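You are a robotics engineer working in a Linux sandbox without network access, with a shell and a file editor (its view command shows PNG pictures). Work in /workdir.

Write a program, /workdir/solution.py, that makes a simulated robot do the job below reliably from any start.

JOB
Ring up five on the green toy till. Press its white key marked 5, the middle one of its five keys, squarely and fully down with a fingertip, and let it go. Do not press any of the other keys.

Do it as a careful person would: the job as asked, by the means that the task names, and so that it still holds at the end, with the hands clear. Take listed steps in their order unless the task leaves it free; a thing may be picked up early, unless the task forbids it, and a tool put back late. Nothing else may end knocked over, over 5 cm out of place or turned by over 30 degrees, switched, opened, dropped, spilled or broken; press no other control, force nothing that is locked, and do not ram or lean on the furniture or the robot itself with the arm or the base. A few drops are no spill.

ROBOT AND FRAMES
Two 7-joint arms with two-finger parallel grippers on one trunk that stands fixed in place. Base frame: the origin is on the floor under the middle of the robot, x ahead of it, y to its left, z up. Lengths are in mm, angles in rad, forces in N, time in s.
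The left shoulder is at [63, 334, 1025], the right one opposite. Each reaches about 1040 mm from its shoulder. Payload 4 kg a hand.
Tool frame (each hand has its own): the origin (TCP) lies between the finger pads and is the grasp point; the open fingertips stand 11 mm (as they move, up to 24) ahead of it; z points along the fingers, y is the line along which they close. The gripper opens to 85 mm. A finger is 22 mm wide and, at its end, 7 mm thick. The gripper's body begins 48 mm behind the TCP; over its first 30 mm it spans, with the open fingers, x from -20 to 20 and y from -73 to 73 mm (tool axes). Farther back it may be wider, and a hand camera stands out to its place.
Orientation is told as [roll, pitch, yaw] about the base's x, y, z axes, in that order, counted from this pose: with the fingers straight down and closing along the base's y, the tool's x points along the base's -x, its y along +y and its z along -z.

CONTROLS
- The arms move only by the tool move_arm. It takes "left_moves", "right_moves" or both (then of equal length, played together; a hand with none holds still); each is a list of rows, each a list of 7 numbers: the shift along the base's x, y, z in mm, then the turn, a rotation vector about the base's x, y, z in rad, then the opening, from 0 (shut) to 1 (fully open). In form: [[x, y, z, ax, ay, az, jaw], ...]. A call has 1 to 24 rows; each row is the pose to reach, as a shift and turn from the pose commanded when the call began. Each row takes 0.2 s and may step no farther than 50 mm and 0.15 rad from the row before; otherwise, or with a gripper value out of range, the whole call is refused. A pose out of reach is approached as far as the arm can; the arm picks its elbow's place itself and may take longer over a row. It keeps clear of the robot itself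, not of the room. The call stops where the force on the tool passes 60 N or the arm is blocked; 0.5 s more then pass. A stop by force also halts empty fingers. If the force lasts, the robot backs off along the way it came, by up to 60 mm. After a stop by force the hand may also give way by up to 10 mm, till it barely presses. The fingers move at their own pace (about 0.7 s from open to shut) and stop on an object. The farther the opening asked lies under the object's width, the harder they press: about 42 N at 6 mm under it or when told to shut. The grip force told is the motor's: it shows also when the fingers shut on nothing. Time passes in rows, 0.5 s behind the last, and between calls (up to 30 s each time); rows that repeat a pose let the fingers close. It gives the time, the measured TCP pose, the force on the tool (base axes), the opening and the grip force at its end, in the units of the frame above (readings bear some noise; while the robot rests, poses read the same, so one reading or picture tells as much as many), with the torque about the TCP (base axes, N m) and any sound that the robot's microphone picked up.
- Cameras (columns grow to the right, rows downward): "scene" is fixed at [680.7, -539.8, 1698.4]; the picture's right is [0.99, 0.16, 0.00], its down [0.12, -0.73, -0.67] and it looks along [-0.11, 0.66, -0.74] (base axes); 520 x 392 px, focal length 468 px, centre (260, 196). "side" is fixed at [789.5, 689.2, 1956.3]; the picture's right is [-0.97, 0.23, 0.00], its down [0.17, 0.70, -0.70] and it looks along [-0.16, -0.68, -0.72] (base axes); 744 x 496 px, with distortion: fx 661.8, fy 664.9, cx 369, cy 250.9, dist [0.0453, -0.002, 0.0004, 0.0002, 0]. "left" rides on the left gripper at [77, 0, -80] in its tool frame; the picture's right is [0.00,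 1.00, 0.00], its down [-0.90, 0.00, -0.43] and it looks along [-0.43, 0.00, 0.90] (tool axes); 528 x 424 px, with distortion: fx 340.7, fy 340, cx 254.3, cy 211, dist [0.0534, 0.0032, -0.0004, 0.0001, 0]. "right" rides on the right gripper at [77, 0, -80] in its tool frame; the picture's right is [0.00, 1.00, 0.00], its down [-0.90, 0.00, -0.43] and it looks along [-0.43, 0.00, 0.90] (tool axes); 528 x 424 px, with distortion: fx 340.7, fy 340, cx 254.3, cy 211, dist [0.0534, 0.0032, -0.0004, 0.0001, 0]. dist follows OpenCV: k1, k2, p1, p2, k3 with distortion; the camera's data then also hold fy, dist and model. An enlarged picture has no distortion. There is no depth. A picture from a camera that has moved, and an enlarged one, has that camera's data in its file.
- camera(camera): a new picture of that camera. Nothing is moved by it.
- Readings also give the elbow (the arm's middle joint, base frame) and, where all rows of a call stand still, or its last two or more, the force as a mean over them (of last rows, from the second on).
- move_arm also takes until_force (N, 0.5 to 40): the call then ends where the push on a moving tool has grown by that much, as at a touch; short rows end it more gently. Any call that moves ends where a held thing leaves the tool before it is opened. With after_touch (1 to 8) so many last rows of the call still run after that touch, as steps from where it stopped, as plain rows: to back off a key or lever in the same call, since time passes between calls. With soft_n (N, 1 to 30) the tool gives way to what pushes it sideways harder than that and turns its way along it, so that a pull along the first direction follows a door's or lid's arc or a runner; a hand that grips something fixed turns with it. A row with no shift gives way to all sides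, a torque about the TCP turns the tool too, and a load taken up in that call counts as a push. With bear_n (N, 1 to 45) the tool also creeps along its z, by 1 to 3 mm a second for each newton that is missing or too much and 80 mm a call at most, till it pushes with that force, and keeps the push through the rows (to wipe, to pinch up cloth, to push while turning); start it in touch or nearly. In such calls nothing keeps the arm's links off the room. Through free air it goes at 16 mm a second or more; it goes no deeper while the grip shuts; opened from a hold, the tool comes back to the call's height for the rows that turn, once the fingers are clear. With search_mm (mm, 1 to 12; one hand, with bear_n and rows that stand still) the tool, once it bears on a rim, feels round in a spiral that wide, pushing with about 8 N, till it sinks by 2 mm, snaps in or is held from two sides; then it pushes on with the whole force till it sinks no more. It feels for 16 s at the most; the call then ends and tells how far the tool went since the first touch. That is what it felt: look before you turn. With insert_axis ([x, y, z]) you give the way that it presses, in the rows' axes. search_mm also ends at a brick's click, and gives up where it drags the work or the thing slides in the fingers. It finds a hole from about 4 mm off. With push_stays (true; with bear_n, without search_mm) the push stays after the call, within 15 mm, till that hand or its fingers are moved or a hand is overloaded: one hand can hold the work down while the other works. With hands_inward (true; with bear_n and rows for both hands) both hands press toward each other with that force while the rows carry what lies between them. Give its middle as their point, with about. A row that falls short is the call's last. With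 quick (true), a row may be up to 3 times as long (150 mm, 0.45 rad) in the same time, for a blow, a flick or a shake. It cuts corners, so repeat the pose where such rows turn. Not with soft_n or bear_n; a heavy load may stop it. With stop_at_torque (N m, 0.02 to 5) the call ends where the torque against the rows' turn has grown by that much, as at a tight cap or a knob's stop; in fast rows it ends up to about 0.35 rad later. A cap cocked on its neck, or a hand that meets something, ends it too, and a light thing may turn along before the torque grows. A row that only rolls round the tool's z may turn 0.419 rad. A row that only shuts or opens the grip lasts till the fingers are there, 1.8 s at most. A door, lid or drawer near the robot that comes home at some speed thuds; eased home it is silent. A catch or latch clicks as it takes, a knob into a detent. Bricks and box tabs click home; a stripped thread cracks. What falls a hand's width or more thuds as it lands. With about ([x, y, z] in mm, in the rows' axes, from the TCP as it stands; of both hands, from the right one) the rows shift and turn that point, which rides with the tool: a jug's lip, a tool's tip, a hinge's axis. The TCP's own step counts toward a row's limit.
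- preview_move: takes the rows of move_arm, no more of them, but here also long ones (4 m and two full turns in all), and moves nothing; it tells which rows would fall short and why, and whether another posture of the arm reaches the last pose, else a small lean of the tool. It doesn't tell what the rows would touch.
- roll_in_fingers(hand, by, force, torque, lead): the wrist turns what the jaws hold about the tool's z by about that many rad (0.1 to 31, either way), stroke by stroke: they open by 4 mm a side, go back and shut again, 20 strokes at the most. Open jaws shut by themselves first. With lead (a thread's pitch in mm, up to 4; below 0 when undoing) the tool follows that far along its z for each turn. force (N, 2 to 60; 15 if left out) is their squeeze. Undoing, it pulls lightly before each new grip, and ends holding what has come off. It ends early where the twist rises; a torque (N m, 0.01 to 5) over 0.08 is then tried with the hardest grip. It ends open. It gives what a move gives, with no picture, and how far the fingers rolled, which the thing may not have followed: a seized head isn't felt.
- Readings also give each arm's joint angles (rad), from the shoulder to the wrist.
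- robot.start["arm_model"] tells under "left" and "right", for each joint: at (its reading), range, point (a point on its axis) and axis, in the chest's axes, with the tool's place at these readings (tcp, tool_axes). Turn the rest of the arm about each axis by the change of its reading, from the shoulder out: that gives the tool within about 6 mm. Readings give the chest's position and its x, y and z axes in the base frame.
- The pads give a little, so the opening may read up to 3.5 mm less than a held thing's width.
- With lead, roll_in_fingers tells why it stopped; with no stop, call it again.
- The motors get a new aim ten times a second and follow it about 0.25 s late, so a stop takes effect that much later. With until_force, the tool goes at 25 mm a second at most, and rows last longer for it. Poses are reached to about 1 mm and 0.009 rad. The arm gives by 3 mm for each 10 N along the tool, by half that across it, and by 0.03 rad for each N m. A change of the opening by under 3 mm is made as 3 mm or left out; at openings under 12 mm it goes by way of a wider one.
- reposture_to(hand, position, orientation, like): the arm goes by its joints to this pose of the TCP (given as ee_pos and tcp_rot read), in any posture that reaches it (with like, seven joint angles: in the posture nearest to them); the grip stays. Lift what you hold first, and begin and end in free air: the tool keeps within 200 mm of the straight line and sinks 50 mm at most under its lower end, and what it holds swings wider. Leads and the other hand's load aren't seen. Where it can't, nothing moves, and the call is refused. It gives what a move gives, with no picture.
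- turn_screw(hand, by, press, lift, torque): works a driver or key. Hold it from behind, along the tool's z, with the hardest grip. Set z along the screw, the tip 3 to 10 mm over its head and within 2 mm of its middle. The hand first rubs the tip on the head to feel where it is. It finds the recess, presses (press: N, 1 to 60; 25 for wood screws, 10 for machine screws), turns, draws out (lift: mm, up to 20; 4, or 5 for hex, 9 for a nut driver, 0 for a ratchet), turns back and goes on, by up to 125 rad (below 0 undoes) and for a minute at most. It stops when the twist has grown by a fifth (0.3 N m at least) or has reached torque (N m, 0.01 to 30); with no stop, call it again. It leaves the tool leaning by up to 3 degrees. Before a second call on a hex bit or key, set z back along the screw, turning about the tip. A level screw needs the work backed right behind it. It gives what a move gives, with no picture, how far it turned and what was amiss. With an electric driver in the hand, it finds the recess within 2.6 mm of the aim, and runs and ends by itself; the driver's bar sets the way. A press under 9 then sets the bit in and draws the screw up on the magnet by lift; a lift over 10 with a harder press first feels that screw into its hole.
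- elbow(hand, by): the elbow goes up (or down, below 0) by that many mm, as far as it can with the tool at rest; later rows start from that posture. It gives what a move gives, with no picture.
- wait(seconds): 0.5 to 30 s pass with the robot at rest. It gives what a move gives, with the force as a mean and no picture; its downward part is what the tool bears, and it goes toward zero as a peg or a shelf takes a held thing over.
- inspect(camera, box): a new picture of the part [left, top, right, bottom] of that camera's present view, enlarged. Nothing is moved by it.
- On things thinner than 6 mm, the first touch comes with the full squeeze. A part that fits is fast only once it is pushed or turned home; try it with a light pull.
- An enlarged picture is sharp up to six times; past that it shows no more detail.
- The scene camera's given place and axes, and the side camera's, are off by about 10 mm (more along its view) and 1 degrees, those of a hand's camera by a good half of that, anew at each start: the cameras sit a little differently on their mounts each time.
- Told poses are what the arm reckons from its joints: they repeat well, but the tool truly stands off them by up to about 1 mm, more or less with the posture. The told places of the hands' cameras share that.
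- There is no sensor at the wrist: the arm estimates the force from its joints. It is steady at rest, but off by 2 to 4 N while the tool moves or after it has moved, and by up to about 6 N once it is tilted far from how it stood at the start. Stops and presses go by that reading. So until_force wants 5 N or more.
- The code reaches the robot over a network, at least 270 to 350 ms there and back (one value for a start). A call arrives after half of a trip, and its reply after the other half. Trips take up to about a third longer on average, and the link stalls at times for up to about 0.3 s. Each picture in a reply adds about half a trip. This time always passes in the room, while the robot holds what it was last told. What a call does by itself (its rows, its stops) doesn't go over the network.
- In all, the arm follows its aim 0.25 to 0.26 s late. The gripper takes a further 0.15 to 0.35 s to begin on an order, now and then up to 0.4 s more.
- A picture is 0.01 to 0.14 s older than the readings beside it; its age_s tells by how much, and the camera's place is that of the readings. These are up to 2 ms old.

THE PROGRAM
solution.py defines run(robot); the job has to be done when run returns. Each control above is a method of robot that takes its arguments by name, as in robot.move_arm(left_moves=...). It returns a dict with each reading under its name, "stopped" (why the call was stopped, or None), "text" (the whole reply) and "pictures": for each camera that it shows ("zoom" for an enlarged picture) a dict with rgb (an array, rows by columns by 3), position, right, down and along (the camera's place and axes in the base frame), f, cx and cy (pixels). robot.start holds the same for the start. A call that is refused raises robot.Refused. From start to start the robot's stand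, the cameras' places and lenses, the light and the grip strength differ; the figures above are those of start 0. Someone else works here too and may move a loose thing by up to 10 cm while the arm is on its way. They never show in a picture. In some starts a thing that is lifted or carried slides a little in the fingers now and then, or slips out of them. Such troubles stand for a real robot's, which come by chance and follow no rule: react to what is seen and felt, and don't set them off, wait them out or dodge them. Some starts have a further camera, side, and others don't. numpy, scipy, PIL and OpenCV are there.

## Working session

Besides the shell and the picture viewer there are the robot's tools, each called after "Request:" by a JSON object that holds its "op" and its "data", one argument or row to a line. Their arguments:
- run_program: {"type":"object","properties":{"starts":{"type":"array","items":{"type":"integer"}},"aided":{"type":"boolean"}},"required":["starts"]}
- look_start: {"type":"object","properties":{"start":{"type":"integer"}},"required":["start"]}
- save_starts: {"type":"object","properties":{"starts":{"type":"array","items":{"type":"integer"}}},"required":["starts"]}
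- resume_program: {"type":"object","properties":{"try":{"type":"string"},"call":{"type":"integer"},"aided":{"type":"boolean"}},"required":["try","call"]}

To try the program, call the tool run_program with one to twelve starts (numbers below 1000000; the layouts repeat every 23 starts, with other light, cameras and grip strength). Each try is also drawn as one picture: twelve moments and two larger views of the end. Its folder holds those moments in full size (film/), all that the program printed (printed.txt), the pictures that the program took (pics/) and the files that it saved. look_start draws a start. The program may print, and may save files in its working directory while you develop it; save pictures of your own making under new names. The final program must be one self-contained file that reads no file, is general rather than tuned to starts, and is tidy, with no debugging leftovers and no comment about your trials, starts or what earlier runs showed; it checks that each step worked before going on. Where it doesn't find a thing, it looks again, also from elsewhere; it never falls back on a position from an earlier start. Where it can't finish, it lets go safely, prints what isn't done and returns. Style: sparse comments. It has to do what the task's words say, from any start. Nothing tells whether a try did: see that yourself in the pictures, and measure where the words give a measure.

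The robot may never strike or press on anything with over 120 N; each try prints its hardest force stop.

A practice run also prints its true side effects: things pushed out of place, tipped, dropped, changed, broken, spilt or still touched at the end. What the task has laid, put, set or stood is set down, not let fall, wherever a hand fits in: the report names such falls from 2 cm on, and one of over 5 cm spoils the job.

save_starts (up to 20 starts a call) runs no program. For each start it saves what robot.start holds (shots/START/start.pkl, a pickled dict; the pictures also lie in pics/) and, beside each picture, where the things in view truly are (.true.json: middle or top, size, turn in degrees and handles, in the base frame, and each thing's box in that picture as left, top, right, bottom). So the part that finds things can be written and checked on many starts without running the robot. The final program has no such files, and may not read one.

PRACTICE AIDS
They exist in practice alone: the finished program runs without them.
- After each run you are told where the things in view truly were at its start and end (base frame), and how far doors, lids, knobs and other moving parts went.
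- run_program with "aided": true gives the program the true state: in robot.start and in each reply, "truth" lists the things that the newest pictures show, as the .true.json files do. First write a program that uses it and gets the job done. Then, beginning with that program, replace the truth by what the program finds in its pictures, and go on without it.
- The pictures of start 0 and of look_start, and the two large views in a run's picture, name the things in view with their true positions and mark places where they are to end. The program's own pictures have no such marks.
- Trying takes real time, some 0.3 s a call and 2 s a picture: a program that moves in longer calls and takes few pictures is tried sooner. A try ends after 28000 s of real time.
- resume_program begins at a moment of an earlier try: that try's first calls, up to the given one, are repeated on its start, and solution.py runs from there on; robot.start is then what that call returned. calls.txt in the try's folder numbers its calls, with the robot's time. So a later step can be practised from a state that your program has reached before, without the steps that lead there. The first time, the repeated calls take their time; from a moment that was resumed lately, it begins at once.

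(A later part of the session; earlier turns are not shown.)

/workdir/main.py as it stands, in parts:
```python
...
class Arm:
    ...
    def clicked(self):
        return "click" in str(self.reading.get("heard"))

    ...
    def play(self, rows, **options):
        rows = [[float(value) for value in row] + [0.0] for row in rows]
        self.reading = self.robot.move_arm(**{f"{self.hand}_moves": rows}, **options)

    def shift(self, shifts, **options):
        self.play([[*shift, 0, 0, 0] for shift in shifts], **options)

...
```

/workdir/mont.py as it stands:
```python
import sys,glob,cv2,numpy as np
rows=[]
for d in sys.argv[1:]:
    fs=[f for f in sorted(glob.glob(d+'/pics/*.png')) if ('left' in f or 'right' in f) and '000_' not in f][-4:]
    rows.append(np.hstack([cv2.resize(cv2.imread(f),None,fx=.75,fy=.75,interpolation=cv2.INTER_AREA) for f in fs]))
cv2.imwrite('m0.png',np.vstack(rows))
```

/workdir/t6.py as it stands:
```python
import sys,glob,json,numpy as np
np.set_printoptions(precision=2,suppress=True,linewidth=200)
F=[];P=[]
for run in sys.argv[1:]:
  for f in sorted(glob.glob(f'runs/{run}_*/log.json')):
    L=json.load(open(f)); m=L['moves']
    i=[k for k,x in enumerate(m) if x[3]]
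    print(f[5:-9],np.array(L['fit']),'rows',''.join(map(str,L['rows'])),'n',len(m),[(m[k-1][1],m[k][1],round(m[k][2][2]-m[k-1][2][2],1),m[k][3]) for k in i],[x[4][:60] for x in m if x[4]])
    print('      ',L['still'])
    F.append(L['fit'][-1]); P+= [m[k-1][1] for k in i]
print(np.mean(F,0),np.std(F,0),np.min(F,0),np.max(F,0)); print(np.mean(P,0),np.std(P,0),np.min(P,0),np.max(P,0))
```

Request:
{"op": "run_program", "data": {
  "starts": [0,20,24,22,23,27],
  "aided": true
}}

```text
start 0: the program ran to its end; ended at 64 s after 34 calls; force stops 0; side effects: toy till was pushed out of place; picture: runs/015_start0/film.png
truly, at the start (base frame, mm): toy till five key middle [880.0, -50.0, 993.0], slid to -0.0 (shut 0.0, open 2.0)
truly, at the end (base frame, mm): toy till five key middle [984.0, -51.0, 993.0], slid to -0.0 (shut 0.0, open 2.0)
truly, parts that move: toy till five key slides from 0 (shut) to 2 (open) mm: -0 at the start, -0 to 2 on the way, -0 at the end; toy till two key slides from 0 (shut) to 2 (open) mm: -0 at the start, -0 to -0 on the way, -0 at the end; toy till one key slides from 0 (shut) to 2 (open) mm: -0 at the start, -0 to -0 on the way, -0 at the end; toy till ten key slides from 0 (shut) to 2 (open) mm: -0 at the start, -0 to -0 on the way, -0 at the end; toy till sale key slides from 0 (shut) to 2 (open) mm: -0 at the start, -0 to -0 on the way, -0 at the end; toy till drawer slides from 0 (shut) to 100 (open) mm: 0 at the start, 0 to 0 on the way, 0 at the end; washing machine program dial turns from 0 (shut) to 315 (open) degrees: 0 at the start, 0 to 0 on the way, 0 at the end; washing machine power button slides from 0 (shut) to 2 (open) mm: -0 at the start, -0 to -0 on the way, -0 at the end
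back
[984. -51. 995.]
Five is rung up.

start 20: the program ran to its end; ended at 58 s after 34 calls; force stops 0; side effects: toy till was pushed out of place; picture: runs/015_start20/film.png
truly, at the start (base frame, mm): toy till five key middle [880.0, 0.0, 993.0], slid to -0.0 (shut 0.0, open 2.0)
truly, at the end (base frame, mm): toy till five key middle [983.0, -1.0, 993.0], slid to -0.0 (shut 0.0, open 2.0)
truly, parts that move: toy till five key slides from 0 (shut) to 2 (open) mm: -0 at the start, -0 to 2 on the way, -0 at the end; toy till two key slides from 0 (shut) to 2 (open) mm: -0 at the start, -0 to -0 on the way, -0 at the end; toy till one key slides from 0 (shut) to 2 (open) mm: -0 at the start, -0 to -0 on the way, -0 at the end; toy till ten key slides from 0 (shut) to 2 (open) mm: -0 at the start, -0 to -0 on the way, -0 at the end; toy till sale key slides from 0 (shut) to 2 (open) mm: -0 at the start, -0 to -0 on the way, -0 at the end; toy till drawer slides from 0 (shut) to 100 (open) mm: 0 at the start, 0 to 0.1 on the way, 0.1 at the end; washing machine program dial turns from 0 (shut) to 315 (open) degrees: 0 at the start, 0 to 0 on the way, 0 at the end; washing machine power button slides from 0 (shut) to 2 (open) mm: -0 at the start, -0 to -0 on the way, -0 at the end
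back
[983.  -1. 995.]
Five is rung up.

start 24: the program ran to its end; ended at 58 s after 34 calls; force stops 0; side effects: toy till was pushed out of place; picture: runs/015_start24/film.png
truly, at the start (base frame, mm): toy till five key middle [880.0, 50.0, 993.0], slid to -0.0 (shut 0.0, open 2.0)
truly, at the end (base frame, mm): toy till five key middle [984.0, 49.0, 993.0], slid to -0.0 (shut 0.0, open 2.0)
truly, parts that move: toy till five key slides from 0 (shut) to 2 (open) mm: -0 at the start, -0 to 2 on the way, -0 at the end; toy till one key slides from 0 (shut) to 2 (open) mm: -0 at the start, -0 to -0 on the way, -0 at the end; toy till two key slides from 0 (shut) to 2 (open) mm: -0 at the start, -0 to -0 on the way, -0 at the end; toy till ten key slides from 0 (shut) to 2 (open) mm: -0 at the start, -0 to -0 on the way, -0 at the end; toy till sale key slides from 0 (shut) to 2 (open) mm: -0 at the start, -0 to -0 on the way, -0 at the end; toy till drawer slides from 0 (shut) to 100 (open) mm: 0 at the start, 0 to 0 on the way, 0 at the end; washing machine program dial turns from 0 (shut) to 315 (open) degrees: 0 at the start, 0 to 0 on the way, 0 at the end; washing machine power button slides from 0 (shut) to 2 (open) mm: -0 at the start, -0 to -0 on the way, -0 at the end
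back
[984.  49. 995.]
Five is rung up.

start 22: the program ran to its end; ended at 57 s after 34 calls; force stops 0; side effects: toy till was pushed out of place; picture: runs/015_start22/film.png
truly, at the start (base frame, mm): toy till five key middle [880.0, 0.0, 993.0], slid to -0.0 (shut 0.0, open 2.0)
truly, at the end (base frame, mm): toy till five key middle [895.0, 92.0, 993.0], slid to -0.0 (shut 0.0, open 2.0)
truly, parts that move: toy till five key slides from 0 (shut) to 2 (open) mm: -0 at the start, -0 to 2 on the way, -0 at the end; toy till sale key slides from 0 (shut) to 2 (open) mm: -0 at the start, -0 to -0 on the way, -0 at the end; toy till ten key slides from 0 (shut) to 2 (open) mm: -0 at the start, -0 to -0 on the way, -0 at the end; toy till two key slides from 0 (shut) to 2 (open) mm: -0 at the start, -0 to -0 on the way, -0 at the end; toy till drawer slides from 0 (shut) to 100 (open) mm: 0 at the start, 0 to 0 on the way, 0 at the end; toy till one key slides from 0 (shut) to 2 (open) mm: -0 at the start, -0 to -0 on the way, -0 at the end; washing machine power button slides from 0 (shut) to 2 (open) mm: -0 at the start, -0 to -0 on the way, -0 at the end; washing machine start button slides from 0 (shut) to 2 (open) mm: -0 at the start, -0 to -0 on the way, -0 at the end
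left
[895.  92. 995.]
Five is rung up.

start 23: the program ran to its end; ended at 64 s after 35 calls; force stops 0; side effects: toy till was pushed out of place; picture: runs/015_start23/film.png
truly, at the start (base frame, mm): toy till five key middle [880.0, -50.0, 993.0], slid to -0.0 (shut 0.0, open 2.0)
truly, at the end (base frame, mm): toy till five key middle [899.0, -141.0, 993.0], slid to -0.0 (shut 0.0, open 2.0)
truly, parts that move: toy till five key slides from 0 (shut) to 2 (open) mm: -0 at the start, -0 to 2 on the way, -0 at the end; toy till sale key slides from 0 (shut) to 2 (open) mm: -0 at the start, -0 to -0 on the way, -0 at the end; toy till one key slides from 0 (shut) to 2 (open) mm: -0 at the start, -0 to -0 on the way, -0 at the end; toy till two key slides from 0 (shut) to 2 (open) mm: -0 at the start, -0 to -0 on the way, -0 at the end; toy till ten key slides from 0 (shut) to 2 (open) mm: -0 at the start, -0 to -0 on the way, -0 at the end; toy till drawer slides from 0 (shut) to 100 (open) mm: 0 at the start, 0 to 0.1 on the way, 0 at the end; washing machine program dial turns from 0 (shut) to 315 (open) degrees: 0 at the start, 0 to 0 on the way, 0 at the end; washing machine soap drawer slides from 0 (shut) to 180 (open) mm: 0 at the start, 0 to 0 on the way, 0 at the end
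right
[ 899. -141.  995.]
Five is rung up.

start 27: the program ran to its end; ended at 58 s after 34 calls; force stops 0; side effects: toy till was pushed out of place; picture: runs/015_start27/film.png
truly, at the start (base frame, mm): toy till five key middle [880.0, 50.0, 993.0], slid to -0.0 (shut 0.0, open 2.0)
truly, at the end (base frame, mm): toy till five key middle [899.0, 141.0, 993.0], slid to -0.0 (shut 0.0, open 2.0)
truly, parts that move: toy till five key slides from 0 (shut) to 2 (open) mm: -0 at the start, -0 to 2 on the way, -0 at the end; toy till sale key slides from 0 (shut) to 2 (open) mm: -0 at the start, -0 to -0 on the way, -0 at the end; toy till ten key slides from 0 (shut) to 2 (open) mm: -0 at the start, -0 to -0 on the way, -0 at the end; toy till two key slides from 0 (shut) to 2 (open) mm: -0 at the start, -0 to -0 on the way, -0 at the end; toy till drawer slides from 0 (shut) to 100 (open) mm: 0 at the start, 0 to 0 on the way, 0 at the end; toy till one key slides from 0 (shut) to 2 (open) mm: -0 at the start, -0 to -0 on the way, -0 at the end; washing machine power button slides from 0 (shut) to 2 (open) mm: -0 at the start, -0 to -0 on the way, -0 at the end; washing machine start button slides from 0 (shut) to 2 (open) mm: -0 at the start, -0 to -0 on the way, -0 at the end
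left
[899. 141. 995.]
Five is rung up.
```

```bash
cd /workdir && python3 t6.py 015; python3 mont.py runs/015_start{0,20,22,23}
```

```text
015_start0 [[ 0.11 -0.7   0.66  0.12]] rows 555555555555555 n 13 [([0.3, -0.6, 3.2], [0.8, -0.3, -2.3], 12.2, 'click')] []
       [[[26.9, 0.2], [27.2, 0.3]], [[26.8, 0.4], [27.3, 0.5]]]
015_start20 [[-0.85 -0.64  0.43  0.17]] rows 555555555555555 n 13 [([-0.4, -0.6, 3.8], [0.7, -0.5, -2.7], 11.1, 'click')] []
       [[[27.6, 0.4], [28.1, 0.3]], [[27.5, 0.2], [28.1, 0.3]]]
015_start22 [[-1.91  0.63  0.    0.23]] rows 555555555555555 n 13 [([-2.3, 1.9, 3.3], [-1.4, 1.4, -3.6], 12.2, 'click')] []
       [[[26.8, 0.2], [27.2, 0.3]], [[26.8, 0.3], [27.2, 0.3], [8.9, 105.5]]]
015_start23 [[-0.32  0.49  0.33  0.13]] rows 555555555555555 n 14 [([0.2, 0.7, 3.2], [0.7, 0.5, -2.8], 14.5, 'click')] []
       [[[7.5, 10.7], [7.5, 7.3], [26.4, 0.1], [26.4, 0.2], [26.9, 0.2], [28.5, 0.3]], [[26.5, 0.2], [26.5, 0.5], [7.0, 11.4], [27.0, 0.5], [6.4, 11.6], [28.5, 0.3], [10.5, 98.1]]]
015_start24 [[-2.55 -0.43 -1.33  0.22]] rows 555555555555555 n 13 [([-2.7, -0.1, 1.1], [-2.2, -1.1, -3.2], 13.2, 'click')] []
       [[[26.8, 0.3], [26.5, 0.3], [26.6, 0.4], [28.4, 0.2]], [[6.1, 6.0], [6.2, 3.7], [26.9, 0.2], [26.4, 0.2], [26.6, 0.3], [28.5, 0.1]]]
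015_start27 [[-0.85 -0.23 -0.67  0.1 ]] rows 555555555555555 n 13 [([-0.8, 0.2, 2.4], [-0.3, -0.3, -2.7], 14.8, 'click')] []
       [[[26.9, 0.4], [26.4, 0.4], [26.4, 0.2], [28.3, 0.2]], [[26.9, 0.6], [26.4, 0.5], [26.3, 0.4], [28.4, 0.1], [10.3, 99.1]]]
[-1.06 -0.15 -0.09  0.16] [0.91 0.52 0.69 0.05] [-2.55 -0.7  -1.33  0.1 ] [0.11 0.63 0.66 0.23]
[-0.95  0.25  2.83] [1.16 0.87 0.88] [-2.7 -0.6  1.1] [0.3 1.9 3.8]
```

View /workdir/m0.png

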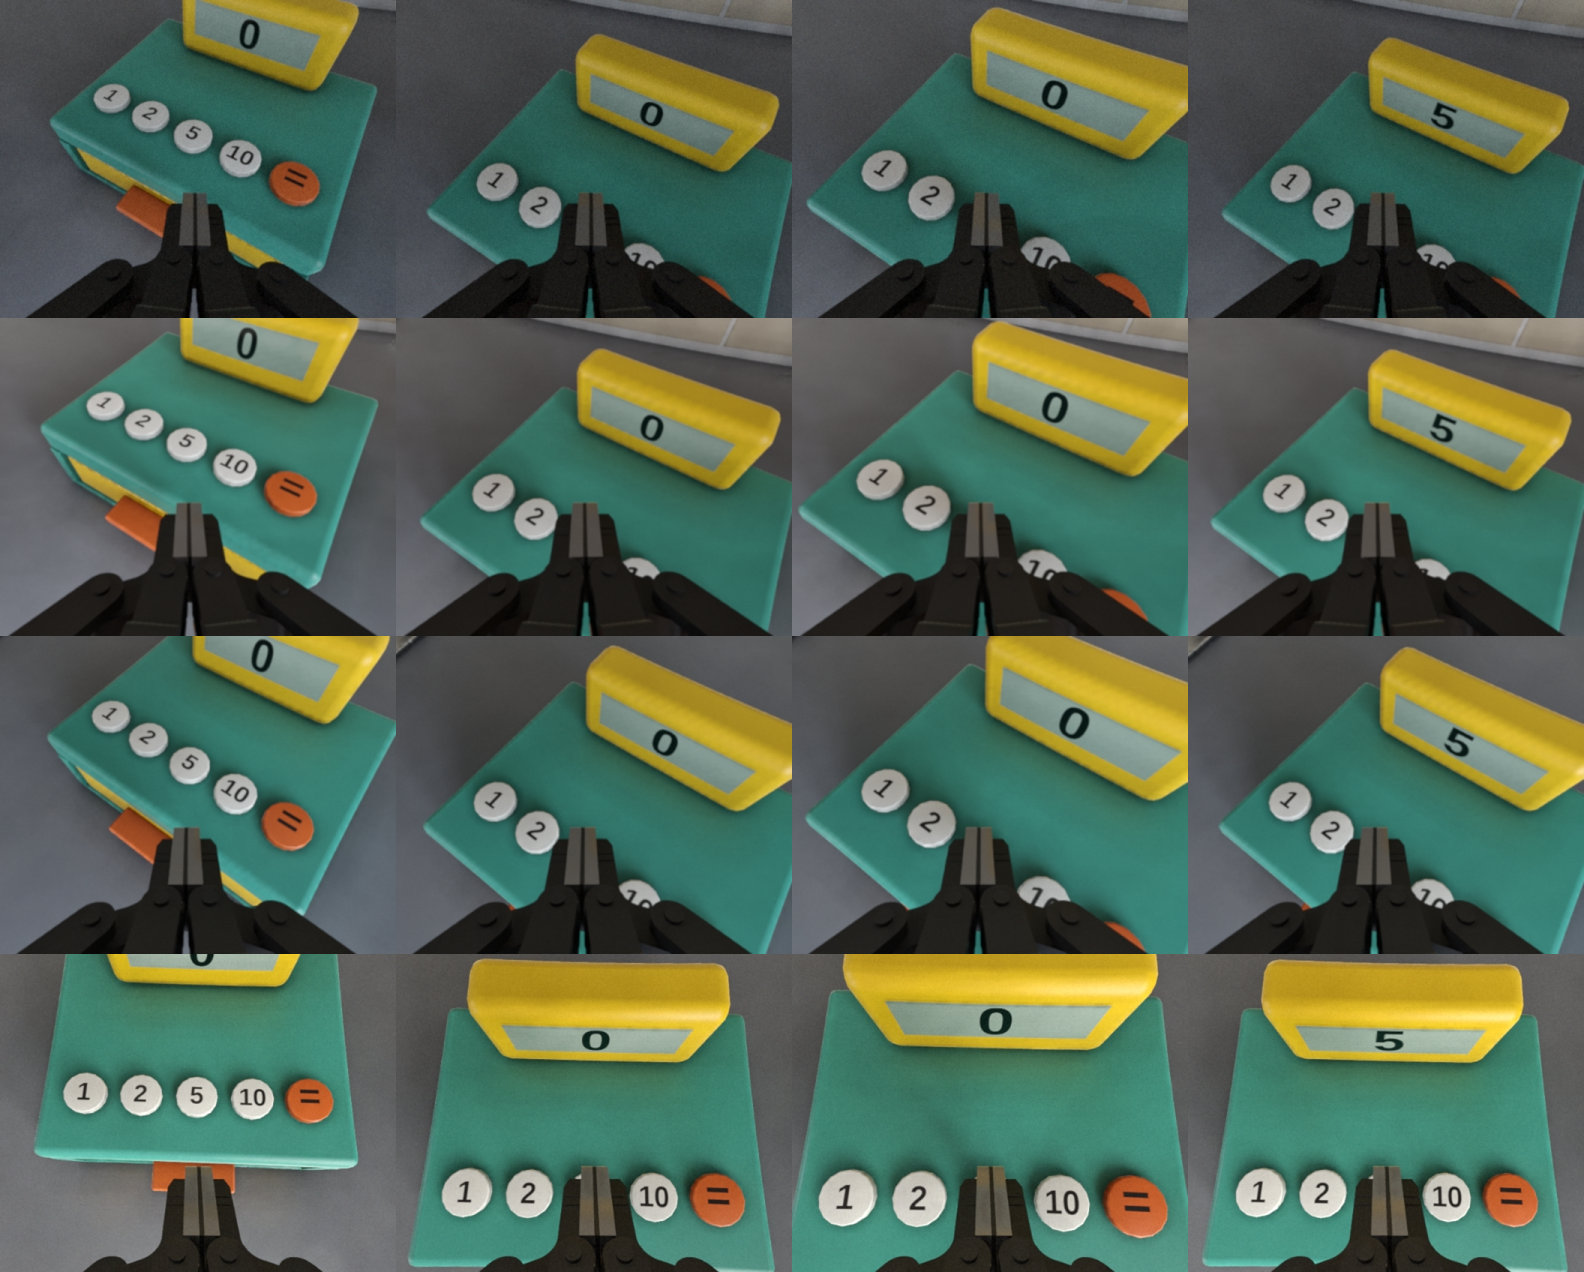

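```bash
cd /workdir && sed -n '1,40p;205,460p' main.py
```

```text
"""Rings up five on the toy till: finds the key row, presses its middle key once and reads the display."""
from itertools import chain

import cv2
import numpy as np
from scipy.optimize import least_squares
from scipy.spatial.transform import Rotation

KEY_PITCH = 35.0
KEY_WIDTH = 27.0
KEY_RISE = 1.4  # of its top over the middle of its outline

UP = np.array([0.0, 0.0, 1.0])
FINGERS_DOWN = np.diag([-1.0, 1.0, -1.0])
FINGERTIP = np.array([-11.0, 0.0, 24.0])  # lower edge of the shut fingers, in the tool frame
CAMERA_PLACE = np.array([77.0, 0.0, -80.0])
CAMERA_ALONG = np.array([-0.43, 0.0, 0.903])
CAMERA_DOWN = np.array([-0.903, 0.0, -0.43])
ARM_STRETCH = 0.985
READY_RADIUS, READY_HEIGHT = 450.0, 1200.0

# Views of the keys: distance, extra tilt, roll and swing in degrees, aim below the picture's centre.
SURVEY_VIEWS = [(290, 13, 0, 0, -0.05), (220, 7, 35, 0, -0.15), (220, 10, 0, 25, -0.12), (220, 18, 0, 0, -0.05),
                (220, 10, 0, -25, -0.12), (220, 7, -35, 0, -0.15), (170, 2, 0, 0, -0.1)]
DISPLAY_VIEWS = [(230, 13, 0, 0, 0.0), (200, 20, 0, 12, 0.1), (200, 20, 0, -12, 0.1)]
FIT_LIMIT = 0.5

HOVER_HEIGHT, POISE_HEIGHT = 20.0, 2.7
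EASED = (0.3, 0.55, 0.75, 0.87, 0.95, 1.0)
STROKE = (13.0, 25.0)  # the arm's give takes up what the key does not travel
RELEASE = 42.0
ATTEMPTS = 6


class Retry(Exception):
    """A step went wrong before the key was pressed."""


def camera_axes(pic):
    return np.column_stack([pic["right"], pic["down"], pic["along"]])
            continue
        figure = cv2.resize(np.float32(labels[y:y + h, x:x + w] == i), (20, 40), interpolation=cv2.INTER_AREA)
        quarters = tuple(bool(figure[rows, cols].mean() > 0.25)
                         for rows in (slice(9, 12), slice(24, 27)) for cols in (slice(0, 7), slice(13, 20)))
        hollow = figure[9:12, 9:12].mean() < 0.4 and figure[24:27, 8:11].mean() < 0.4
        text += shapes.get(quarters, "?") if hollow and w < 1.1 * h else "?"
    return text


def attitude(heading, tilt, roll=0.0):
    """Tool axes with the fingers tilted from straight down toward the heading and the camera on top."""
    z = np.array([np.sin(tilt) * np.cos(heading), np.sin(tilt) * np.sin(heading), -np.cos(tilt)])
    y = np.array([np.sin(heading), -np.cos(heading), 0.0])
    return np.column_stack([np.cross(y, z), y, z]) @ Rotation.from_rotvec([0, 0, roll]).as_matrix()


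class Arm:
    """One arm with its fingers shut, and its latest readings."""

    def __init__(self, robot, hand):
        self.robot, self.hand = robot, hand
        self.reading = robot.start
        self.heading = None
        model = robot.start["arm_model"][hand]
        mount, shoulder, elbow, wrist = np.array(model["point"])[[0, 1, 3, 5]]
        pivot = np.array([*mount[:2], shoulder[2]])
        self.shoulder = robot.start["chest position"] + pivot @ np.array(robot.start["chest axes"])
        self.reach = ARM_STRETCH * (np.linalg.norm(elbow - shoulder) + np.linalg.norm(wrist - elbow))
        self.hand_length = np.linalg.norm(model["tcp"] - wrist)

    def pose(self):
        turn = Rotation.from_euler("xyz", self.reading[f"{self.hand}_tcp_rot"]).as_matrix()
        return np.array(self.reading[f"{self.hand}_ee_pos"], float), turn @ FINGERS_DOWN

    def fingertip(self):
        position, axes = self.pose()
        return position + axes @ FINGERTIP

    def clicked(self):
        return "click" in str(self.reading.get("heard"))

    def look(self):
        return self.robot.camera(camera=self.hand)["pictures"][self.hand]

    def play(self, rows, **options):
        rows = [[float(value) for value in row] + [0.0] for row in rows]
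        self.reading = self.robot.move_arm(**{f"{self.hand}_moves": rows}, **options)

    def shift(self, shifts, **options):
        self.play([[*shift, 0, 0, 0] for shift in shifts], **options)

    def move(self, position, axes):
        """Goes straight to a pose and comes to rest there."""
        shift = position - self.pose()[0]
        turn = Rotation.from_matrix(axes @ self.pose()[1].T).as_rotvec()
        steps = 1 + int(max(np.linalg.norm(shift) / 40, np.linalg.norm(turn) / 0.135))
        self.play([np.concatenate([shift, turn]) * min(k / steps, 1) for k in range(1, steps + 2)])
        if np.linalg.norm(self.pose()[0] - position) > 15:
            raise Retry(f"the hand did not get to its place ({self.reading['stopped']})")

    def heading_to(self, place):
        return np.arctan2(place[1] - self.shoulder[1], place[0] - self.shoulder[0])

    def ready_pose(self, heading):
        ahead = self.shoulder[:2] + READY_RADIUS * np.array([np.cos(heading), np.sin(heading)])
        return np.array([*ahead, READY_HEIGHT]), attitude(heading, 0.0)

    def make_ready(self, heading):
        """Takes up an elbow-up posture from which the arm can stretch out along the heading."""
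        position, axes = self.ready_pose(heading)
        inward = -heading * np.sign(self.shoulder[1])
        try:
            self.reading = self.robot.reposture_to(
                hand=self.hand, position=position.tolist(), like=[float(inward), 0.4, 0, 0.9, 0, 1.85, 0],
                orientation=Rotation.from_matrix(axes @ FINGERS_DOWN.T).as_euler("xyz").tolist())
        except self.robot.Refused:
            self.move(position, axes)
        self.heading = heading

    def withdraw(self):
        """Rises and draws back to the ready pose."""
        if self.heading is None:
            return
        position, axes = self.pose()
        if position[2] < READY_HEIGHT - 80:
            self.move(position + 50 * UP - 30 * axes[:, 2], axes)
        self.move(*self.ready_pose(self.heading))

    def least_tilt(self, key):
        """How far from upright the fingers must lean for the arm to reach over the key."""
        for tilt in np.radians(np.arange(15, 66)):
            axes = attitude(self.heading_to(key), tilt)
            wrist = key + 25 * UP - axes @ FINGERTIP - self.hand_length * axes[:, 2]
            if np.linalg.norm(wrist - self.shoulder) < self.reach:
                return tilt
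        raise Retry("the key is out of reach")

    def view(self, key, distance, tilt, roll, swing, aim):
        tilt, roll, swing = np.radians([tilt, roll, swing])
        axes = attitude(self.heading_to(key) + swing, self.least_tilt(key) + tilt, roll)
        sight = CAMERA_ALONG + aim * CAMERA_DOWN
        self.move(key - axes @ (CAMERA_PLACE + distance * sight / np.linalg.norm(sight)), axes)
        return self.look()


def fixed_pictures(robot):
    """New pictures from the fixed cameras, then enlarged ones of what is green in them."""
    names = [name for name in ("scene", "side") if name in robot.start["pictures"]]
    pictures = {}
    for name in names:
        pictures[name] = robot.camera(camera=name)["pictures"][name]
        yield pictures[name]
    for name, pic in pictures.items():
        height, width = pic["rgb"].shape[:2]
        for outline in till_outlines(smoothed(pic)):
            x, y, w, h = cv2.boundingRect(outline)
            box = [max(x - 10, 0), max(y - 10, 0), min(x + w + 10, width), min(y + h + 10, height)]
            yield robot.inspect(camera=name, box=box)["pictures"]["zoom"]


def sweep_pictures(arm):
    """Pictures of the space ahead from the hand's camera, held high."""
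    if arm.heading is None:
        arm.make_ready(-0.35 * np.sign(arm.shoulder[1]))
    for swing in (0.0, -0.5, 0.5):
        position, _ = arm.ready_pose(arm.heading + swing / 2)
        arm.move(position + 50 * UP, attitude(arm.heading + swing, np.radians(65)))
        yield arm.look()


def first_sighting(pictures):
    return next((place for place in map(rough_place, pictures) if place is not None), None)


def search(robot, arm):
    arm.withdraw()
    place = first_sighting(chain(fixed_pictures(robot), sweep_pictures(arm)))
    if place is None:
        raise Retry("the till's keys were not found")
    return place


def survey(arm, guess):
    """Measures the key row with the hand's camera from several sides."""
    views = []
    for view in SURVEY_VIEWS:
        pic = arm.view(guess, *view)
        keys = find_row(pic)
        if len(keys) == 5 and keys[0]["orange"]:
            views.append((pic, keys))
            row = KeyRow(views, rough_place(pic))
            if row.error > FIT_LIMIT:
                raise Retry("the views of the keys disagree")
            guess = row.top
        elif not keys or np.linalg.norm(rough_place(pic) - guess) > 50:
            raise Retry("the keys are not where they were seen")
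    if len(views) < len(SURVEY_VIEWS) - 1:
        raise Retry("too few views show all five keys")
    return row


def poise(arm, row):
    """Brings the fingertip to rest just over the middle key, checking that the till stays put."""
    axes = attitude(arm.heading_to(row.top), arm.least_tilt(row.top))
    arm.move(row.top + HOVER_HEIGHT * UP - axes @ FINGERTIP, axes)
    if not row.still_there(arm.look()):
        raise Retry("the keys are not where they were measured")
    goal = row.top + POISE_HEIGHT * UP
    for _ in range(3):
        arm.shift(np.outer(EASED, goal - arm.fingertip()))
        if arm.clicked():
            return
        miss = np.abs(goal - arm.fingertip())
        if miss[2] < 1.0 and miss.max() < 2.5:
            break
    else:
        raise Retry("the fingertip does not settle over the key")
    if not row.still_there(arm.look()):
        raise Retry("the keys are not where they were measured")


def press(arm):
    """One unbroken stroke and a brisk release, since a key that wavers counts twice."""
    if not arm.clicked():
        arm.shift(np.outer(STROKE, -UP))
    clicked = arm.clicked()
    arm.shift([RELEASE * UP])
    return clicked


def check_display(arm, key):
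    """Reads the display, from other places too if need be."""
    shown = read_display(arm.look())
    for view in DISPLAY_VIEWS:
        if shown == "5":
            break
        try:
            shown = read_display(arm.view(key, *view)) or shown
        except Retry:
            break
    return shown


def ring_up(robot, arm, guess):
    """Returns what is not done, or None. The key is pressed again only if the display still reads 0."""
    trouble = None
    for _ in range(ATTEMPTS):
        try:
            if guess is None:
                guess = search(robot, arm)
            if arm.heading is None:
                arm.make_ready(arm.heading_to(guess))
            row = survey(arm, guess)
            poise(arm, row)
        except Retry as problem:
            trouble, guess = problem, None
            print(f"Looking again: {problem}.")
            continue
        clicked = press(arm)
        shown = check_display(arm, row.top)
        if shown == "5":
            return None
        if shown != "0":
            return f"the key {'clicked' if clicked else 'did not click'}, but the display was not seen to read 5"
        trouble, guess = "the display still reads 0", row.top
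    return f"five is not rung up: {trouble}"


def run(robot):
    guess = first_sighting(fixed_pictures(robot))
    arm = Arm(robot, "left" if guess is not None and guess[1] > 0 else "right")
    try:
        undone = ring_up(robot, arm, guess)
    except robot.Refused as refusal:
        undone = f"a call was refused: {refusal}"
    print(f"Not done: {undone}." if undone else "Five is rung up.")
    try:
        arm.withdraw()
    except (Retry, robot.Refused) as problem:
        print(f"Not done: the hand is not fully drawn back: {problem}.")
```

```bash
cd /workdir && python3 - <<'E'
s=open('main.py').read()
def rep(a,b):
    global s
    assert s.count(a)==1,a
    s=s.replace(a,b)
rep('def play(self, rows, **options):','def play(self, rows):')
rep('rows}, **options)','rows})')
rep('def shift(self, shifts, **options):','def shift(self, shifts):')
rep('for shift in shifts], **options)','for shift in shifts])')
rep('"""One unbroken stroke and a brisk release, since a key that wavers counts twice."""','"""One unbroken stroke straight down and a brisk release. Returns whether the key clicked."""')
rep('# Views of the keys: distance,','# Hand camera views: distance,')
rep('''            return f"the key {'clicked' if clicked else 'did not click'}, but the display was not seen to read 5"''',
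    '''            return f"the display was not seen to read 5 (read: {shown or 'nothing'}, click heard: {clicked})"''')
open('main.py','w').write(s)
E
cp main.py solution.py; python3 -m pyflakes solution.py 2>&1 | head; awk 'length>120' solution.py; python3 -c "import solution"; wc -l solution.py
```

```text
python3.13: No module named pyflakes
444 solution.py
```

Request:
{"op": "run_program", "data": {
  "starts": [203,517,1040,2311,4875,9006,15234,38117,70452,123457,456790,880021]
}}

```text
start 203: the program ran to its end; ended at 46 s after 26 calls; force stops 0; side effects: none; picture: runs/016_start203/film.png
truly, at the start (base frame, mm): toy till five key middle [880.0, 50.0, 993.0], slid to -0.0 (shut 0.0, open 2.0)
truly, at the end (base frame, mm): toy till five key middle [880.0, 50.0, 993.0], slid to -0.0 (shut 0.0, open 2.0); toy till one key middle [880.0, 120.0, 993.0], slid to -0.0 (shut 0.0, open 2.0)
truly, parts that move: toy till five key slides from 0 (shut) to 2 (open) mm: -0 at the start, -0 to 2 on the way, -0 at the end; toy till one key slides from 0 (shut) to 2 (open) mm: -0 at the start, -0 to -0 on the way, -0 at the end; toy till two key slides from 0 (shut) to 2 (open) mm: -0 at the start, -0 to -0 on the way, -0 at the end; toy till ten key slides from 0 (shut) to 2 (open) mm: -0 at the start, -0 to -0 on the way, -0 at the end; toy till sale key slides from 0 (shut) to 2 (open) mm: -0 at the start, -0 to -0 on the way, -0 at the end; toy till drawer slides from 0 (shut) to 100 (open) mm: 0 at the start, 0 to 0 on the way, 0 at the end; washing machine program dial turns from 0 (shut) to 315 (open) degrees: 0 at the start, 0 to 0 on the way, 0 at the end; washing machine power button slides from 0 (shut) to 2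 (open) mm: -0 at the start, -0 to -0 on the way, -0 at the end
Five is rung up.

start 517: the program ran to its end; ended at 44 s after 25 calls; force stops 0; side effects: none; picture: runs/016_start517/film.png
truly, at the start (base frame, mm): toy till five key middle [880.0, 0.0, 993.0], slid to -0.0 (shut 0.0, open 2.0)
truly, at the end (base frame, mm): toy till five key middle [880.0, 0.0, 993.0], slid to -0.0 (shut 0.0, open 2.0)
truly, parts that move: toy till five key slides from 0 (shut) to 2 (open) mm: -0 at the start, -0 to 2 on the way, -0 at the end; toy till ten key slides from 0 (shut) to 2 (open) mm: -0 at the start, -0 to -0 on the way, -0 at the end; toy till sale key slides from 0 (shut) to 2 (open) mm: -0 at the start, -0 to -0 on the way, -0 at the end; toy till two key slides from 0 (shut) to 2 (open) mm: -0 at the start, -0 to -0 on the way, -0 at the end; toy till one key slides from 0 (shut) to 2 (open) mm: -0 at the start, -0 to -0 on the way, -0 at the end; toy till drawer slides from 0 (shut) to 100 (open) mm: 0 at the start, 0 to 0.1 on the way, 0 at the end; washing machine power button slides from 0 (shut) to 2 (open) mm: -0 at the start, -0 to -0 on the way, -0 at the end; washing machine program dial turns from 0 (shut) to 315 (open) degrees: 0 at the start, 0 to 0 on the way, 0 at the end
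Five is rung up.

start 1040: the program ran to its end; ended at 44 s after 25 calls; force stops 0; side effects: none; picture: runs/016_start1040/film.png
truly, at the start (base frame, mm): toy till five key middle [880.0, 0.0, 993.0], slid to -0.0 (shut 0.0, open 2.0)
truly, at the end (base frame, mm): toy till five key middle [880.0, 0.0, 993.0], slid to -0.0 (shut 0.0, open 2.0)
truly, parts that move: toy till five key slides from 0 (shut) to 2 (open) mm: -0 at the start, -0 to 2 on the way, -0 at the end; toy till two key slides from 0 (shut) to 2 (open) mm: -0 at the start, -0 to -0 on the way, -0 at the end; toy till one key slides from 0 (shut) to 2 (open) mm: -0 at the start, -0 to -0 on the way, -0 at the end; toy till ten key slides from 0 (shut) to 2 (open) mm: -0 at the start, -0 to -0 on the way, -0 at the end; toy till sale key slides from 0 (shut) to 2 (open) mm: -0 at the start, -0 to -0 on the way, -0 at the end; toy till drawer slides from 0 (shut) to 100 (open) mm: 0 at the start, 0 to 0.1 on the way, 0 at the end; washing machine program dial turns from 0 (shut) to 315 (open) degrees: 0 at the start, 0 to 0 on the way, 0 at the end; washing machine power button slides from 0 (shut) to 2 (open) mm: -0 at the start, -0 to -0 on the way, -0 at the end
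Five is rung up.

start 2311: the program ran to its end; ended at 45 s after 26 calls; force stops 0; side effects: none; picture: runs/016_start2311/film.png
truly, at the start (base frame, mm): toy till five key middle [880.0, 0.0, 993.0], slid to -0.0 (shut 0.0, open 2.0)
truly, at the end (base frame, mm): toy till five key middle [880.0, 0.0, 993.0], slid to -0.0 (shut 0.0, open 2.0)
truly, parts that move: toy till five key slides from 0 (shut) to 2 (open) mm: -0 at the start, -0 to 2 on the way, -0 at the end; toy till one key slides from 0 (shut) to 2 (open) mm: -0 at the start, -0 to -0 on the way, -0 at the end; toy till two key slides from 0 (shut) to 2 (open) mm: -0 at the start, -0 to -0 on the way, -0 at the end; toy till ten key slides from 0 (shut) to 2 (open) mm: -0 at the start, -0 to -0 on the way, -0 at the end; toy till sale key slides from 0 (shut) to 2 (open) mm: -0 at the start, -0 to -0 on the way, -0 at the end; toy till drawer slides from 0 (shut) to 100 (open) mm: 0 at the start, 0 to 0 on the way, 0 at the end; washing machine program dial turns from 0 (shut) to 315 (open) degrees: 0 at the start, 0 to 0 on the way, 0 at the end; washing machine power button slides from 0 (shut) to 2 (open) mm: -0 at the start, -0 to -0 on the way, -0 at the end
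Five is rung up.

start 4875: the program ran to its end; ended at 45 s after 25 calls; force stops 0; side effects: none; picture: runs/016_start4875/film.png
truly, at the start (base frame, mm): toy till five key middle [880.0, 0.0, 993.0], slid to -0.0 (shut 0.0, open 2.0)
truly, at the end (base frame, mm): toy till five key middle [880.0, 0.0, 993.0], slid to -0.0 (shut 0.0, open 2.0)
truly, parts that move: toy till five key slides from 0 (shut) to 2 (open) mm: -0 at the start, -0 to 2 on the way, -0 at the end; toy till ten key slides from 0 (shut) to 2 (open) mm: -0 at the start, -0 to -0 on the way, -0 at the end; toy till sale key slides from 0 (shut) to 2 (open) mm: -0 at the start, -0 to -0 on the way, -0 at the end; toy till two key slides from 0 (shut) to 2 (open) mm: -0 at the start, -0 to -0 on the way, -0 at the end; toy till one key slides from 0 (shut) to 2 (open) mm: -0 at the start, -0 to -0 on the way, -0 at the end; toy till drawer slides from 0 (shut) to 100 (open) mm: 0 at the start, 0 to 0.1 on the way, 0 at the end; washing machine power button slides from 0 (shut) to 2 (open) mm: -0 at the start, -0 to -0 on the way, -0 at the end; washing machine program dial turns from 0 (shut) to 315 (open) degrees: 0 at the start, 0 to 0 on the way, 0 at the end
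Five is rung up.

start 9006: the program ran to its end; ended at 47 s after 26 calls; force stops 0; side effects: none; picture: runs/016_start9006/film.png
truly, at the start (base frame, mm): toy till five key middle [880.0, 50.0, 993.0], slid to -0.0 (shut 0.0, open 2.0)
truly, at the end (base frame, mm): toy till five key middle [880.0, 50.0, 993.0], slid to -0.0 (shut 0.0, open 2.0)
truly, parts that move: toy till five key slides from 0 (shut) to 2 (open) mm: -0 at the start, -0 to 2 on the way, -0 at the end; toy till two key slides from 0 (shut) to 2 (open) mm: -0 at the start, -0 to -0 on the way, -0 at the end; toy till ten key slides from 0 (shut) to 2 (open) mm: -0 at the start, -0 to -0 on the way, -0 at the end; toy till one key slides from 0 (shut) to 2 (open) mm: -0 at the start, -0 to -0 on the way, -0 at the end; toy till sale key slides from 0 (shut) to 2 (open) mm: -0 at the start, -0 to -0 on the way, -0 at the end; toy till drawer slides from 0 (shut) to 100 (open) mm: 0 at the start, 0 to 0.1 on the way, 0 at the end; washing machine program dial turns from 0 (shut) to 315 (open) degrees: 0 at the start, 0 to 0 on the way, 0 at the end; washing machine power button slides from 0 (shut) to 2 (open) mm: -0 at the start, -0 to -0 on the way, -0 at the end
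Five is rung up.

start 15234: the program ran to its end; ended at 44 s after 25 calls; force stops 0; side effects: none; picture: runs/016_start15234/film.png
truly, at the start (base frame, mm): toy till five key middle [880.0, 0.0, 993.0], slid to -0.0 (shut 0.0, open 2.0)
truly, at the end (base frame, mm): toy till five key middle [880.0, 0.0, 993.0], slid to -0.0 (shut 0.0, open 2.0)
truly, parts that move: toy till five key slides from 0 (shut) to 2 (open) mm: -0 at the start, -0 to 2 on the way, -0 at the end; toy till sale key slides from 0 (shut) to 2 (open) mm: -0 at the start, -0 to -0 on the way, -0 at the end; toy till ten key slides from 0 (shut) to 2 (open) mm: -0 at the start, -0 to -0 on the way, -0 at the end; toy till two key slides from 0 (shut) to 2 (open) mm: -0 at the start, -0 to -0 on the way, -0 at the end; toy till one key slides from 0 (shut) to 2 (open) mm: -0 at the start, -0 to -0 on the way, -0 at the end; toy till drawer slides from 0 (shut) to 100 (open) mm: 0 at the start, 0 to 0 on the way, 0 at the end; washing machine power button slides from 0 (shut) to 2 (open) mm: -0 at the start, -0 to -0 on the way, -0 at the end; washing machine program dial turns from 0 (shut) to 315 (open) degrees: 0 at the start, 0 to 0 on the way, 0 at the end
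Five is rung up.

start 38117: the program ran to its end; ended at 44 s after 25 calls; force stops 0; side effects: none; picture: runs/016_start38117/film.png
truly, at the start (base frame, mm): toy till five key middle [880.0, -50.0, 993.0], slid to -0.0 (shut 0.0, open 2.0)
truly, at the end (base frame, mm): toy till five key middle [880.0, -50.0, 993.0], slid to -0.0 (shut 0.0, open 2.0)
truly, parts that move: toy till five key slides from 0 (shut) to 2 (open) mm: -0 at the start, -0 to 2 on the way, -0 at the end; toy till ten key slides from 0 (shut) to 2 (open) mm: -0 at the start, -0 to -0 on the way, -0 at the end; toy till sale key slides from 0 (shut) to 2 (open) mm: -0 at the start, -0 to -0 on the way, -0 at the end; toy till two key slides from 0 (shut) to 2 (open) mm: -0 at the start, -0 to -0 on the way, -0 at the end; toy till one key slides from 0 (shut) to 2 (open) mm: -0 at the start, -0 to -0 on the way, -0 at the end; toy till drawer slides from 0 (shut) to 100 (open) mm: 0 at the start, 0 to 0.1 on the way, 0.1 at the end; washing machine program dial turns from 0 (shut) to 315 (open) degrees: 0 at the start, 0 to 0 on the way, 0 at the end; washing machine power button slides from 0 (shut) to 2 (open) mm: -0 at the start, -0 to -0 on the way, -0 at the end
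Five is rung up.

start 70452: the program ran to its end; ended at 41 s after 25 calls; force stops 0; side effects: none; picture: runs/016_start70452/film.png
truly, at the start (base frame, mm): toy till five key middle [880.0, -50.0, 993.0], slid to -0.0 (shut 0.0, open 2.0)
truly, at the end (base frame, mm): toy till five key middle [880.0, -50.0, 993.0], slid to -0.0 (shut 0.0, open 2.0); toy till sale key middle [880.0, -120.0, 993.0], slid to -0.0 (shut 0.0, open 2.0)
truly, parts that move: toy till five key slides from 0 (shut) to 2 (open) mm: -0 at the start, -0 to 2 on the way, -0 at the end; toy till ten key slides from 0 (shut) to 2 (open) mm: -0 at the start, -0 to -0 on the way, -0 at the end; toy till sale key slides from 0 (shut) to 2 (open) mm: -0 at the start, -0 to -0 on the way, -0 at the end; toy till two key slides from 0 (shut) to 2 (open) mm: -0 at the start, -0 to -0 on the way, -0 at the end; toy till one key slides from 0 (shut) to 2 (open) mm: -0 at the start, -0 to -0 on the way, -0 at the end; toy till drawer slides from 0 (shut) to 100 (open) mm: 0 at the start, 0 to 0.1 on the way, 0 at the end; washing machine program dial turns from 0 (shut) to 315 (open) degrees: 0 at the start, 0 to 0 on the way, 0 at the end; washing machine power button slides from 0 (shut) to 2 (open) mm: -0 at the start, -0 to -0 on the way, -0 at the end
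Five is rung up.

start 123457: the program ran to its end; ended at 41 s after 25 calls; force stops 0; side effects: none; picture: runs/016_start123457/film.png
truly, at the start (base frame, mm): toy till five key middle [880.0, 0.0, 993.0], slid to -0.0 (shut 0.0, open 2.0)
truly, at the end (base frame, mm): toy till five key middle [880.0, 0.0, 993.0], slid to -0.0 (shut 0.0, open 2.0)
truly, parts that move: toy till five key slides from 0 (shut) to 2 (open) mm: -0 at the start, -0 to 2 on the way, -0 at the end; toy till ten key slides from 0 (shut) to 2 (open) mm: -0 at the start, -0 to -0 on the way, -0 at the end; toy till sale key slides from 0 (shut) to 2 (open) mm: -0 at the start, -0 to -0 on the way, -0 at the end; toy till two key slides from 0 (shut) to 2 (open) mm: -0 at the start, -0 to -0 on the way, -0 at the end; toy till one key slides from 0 (shut) to 2 (open) mm: -0 at the start, -0 to -0 on the way, -0 at the end; toy till drawer slides from 0 (shut) to 100 (open) mm: 0 at the start, 0 to 0.1 on the way, 0 at the end; washing machine power button slides from 0 (shut) to 2 (open) mm: -0 at the start, -0 to -0 on the way, -0 at the end; washing machine program dial turns from 0 (shut) to 315 (open) degrees: 0 at the start, 0 to 0 on the way, 0 at the end
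Five is rung up.

start 456790: the program ran to its end; ended at 45 s after 25 calls; force stops 0; side effects: none; picture: runs/016_start456790/film.png
truly, at the start (base frame, mm): toy till five key middle [880.0, 50.0, 993.0], slid to -0.0 (shut 0.0, open 2.0)
truly, at the end (base frame, mm): toy till five key middle [880.0, 50.0, 993.0], slid to -0.0 (shut 0.0, open 2.0); toy till one key middle [880.0, 120.0, 993.0], slid to -0.0 (shut 0.0, open 2.0)
truly, parts that move: toy till five key slides from 0 (shut) to 2 (open) mm: -0 at the start, -0 to 2 on the way, -0 at the end; toy till one key slides from 0 (shut) to 2 (open) mm: -0 at the start, -0 to -0 on the way, -0 at the end; toy till two key slides from 0 (shut) to 2 (open) mm: -0 at the start, -0 to -0 on the way, -0 at the end; toy till ten key slides from 0 (shut) to 2 (open) mm: -0 at the start, -0 to -0 on the way, -0 at the end; toy till sale key slides from 0 (shut) to 2 (open) mm: -0 at the start, -0 to -0 on the way, -0 at the end; toy till drawer slides from 0 (shut) to 100 (open) mm: 0 at the start, 0 to 0 on the way, 0 at the end; washing machine program dial turns from 0 (shut) to 315 (open) degrees: 0 at the start, 0 to 0 on the way, 0 at the end; washing machine power button slides from 0 (shut) to 2 (open) mm: -0 at the start, -0 to -0 on the way, -0 at the end
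Five is rung up.

start 880021: the program ran to its end; ended at 45 s after 25 calls; force stops 0; side effects: none; picture: runs/016_start880021/film.png
truly, at the start (base frame, mm): toy till five key middle [880.0, 0.0, 993.0], slid to -0.0 (shut 0.0, open 2.0)
truly, at the end (base frame, mm): toy till five key middle [880.0, 0.0, 993.0], slid to -0.0 (shut 0.0, open 2.0)
truly, parts that move: toy till five key slides from 0 (shut) to 2 (open) mm: -0 at the start, -0 to 2 on the way, -0 at the end; toy till one key slides from 0 (shut) to 2 (open) mm: -0 at the start, -0 to -0 on the way, -0 at the end; toy till two key slides from 0 (shut) to 2 (open) mm: -0 at the start, -0 to -0 on the way, -0 at the end; toy till ten key slides from 0 (shut) to 2 (open) mm: -0 at the start, -0 to -0 on the way, -0 at the end; toy till sale key slides from 0 (shut) to 2 (open) mm: -0 at the start, -0 to -0 on the way, -0 at the end; toy till drawer slides from 0 (shut) to 100 (open) mm: 0 at the start, 0 to 0.1 on the way, 0 at the end; washing machine program dial turns from 0 (shut) to 315 (open) degrees: 0 at the start, 0 to 0 on the way, 0 at the end; washing machine power button slides from 0 (shut) to 2 (open) mm: -0 at the start, -0 to -0 on the way, -0 at the end
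Five is rung up.
```

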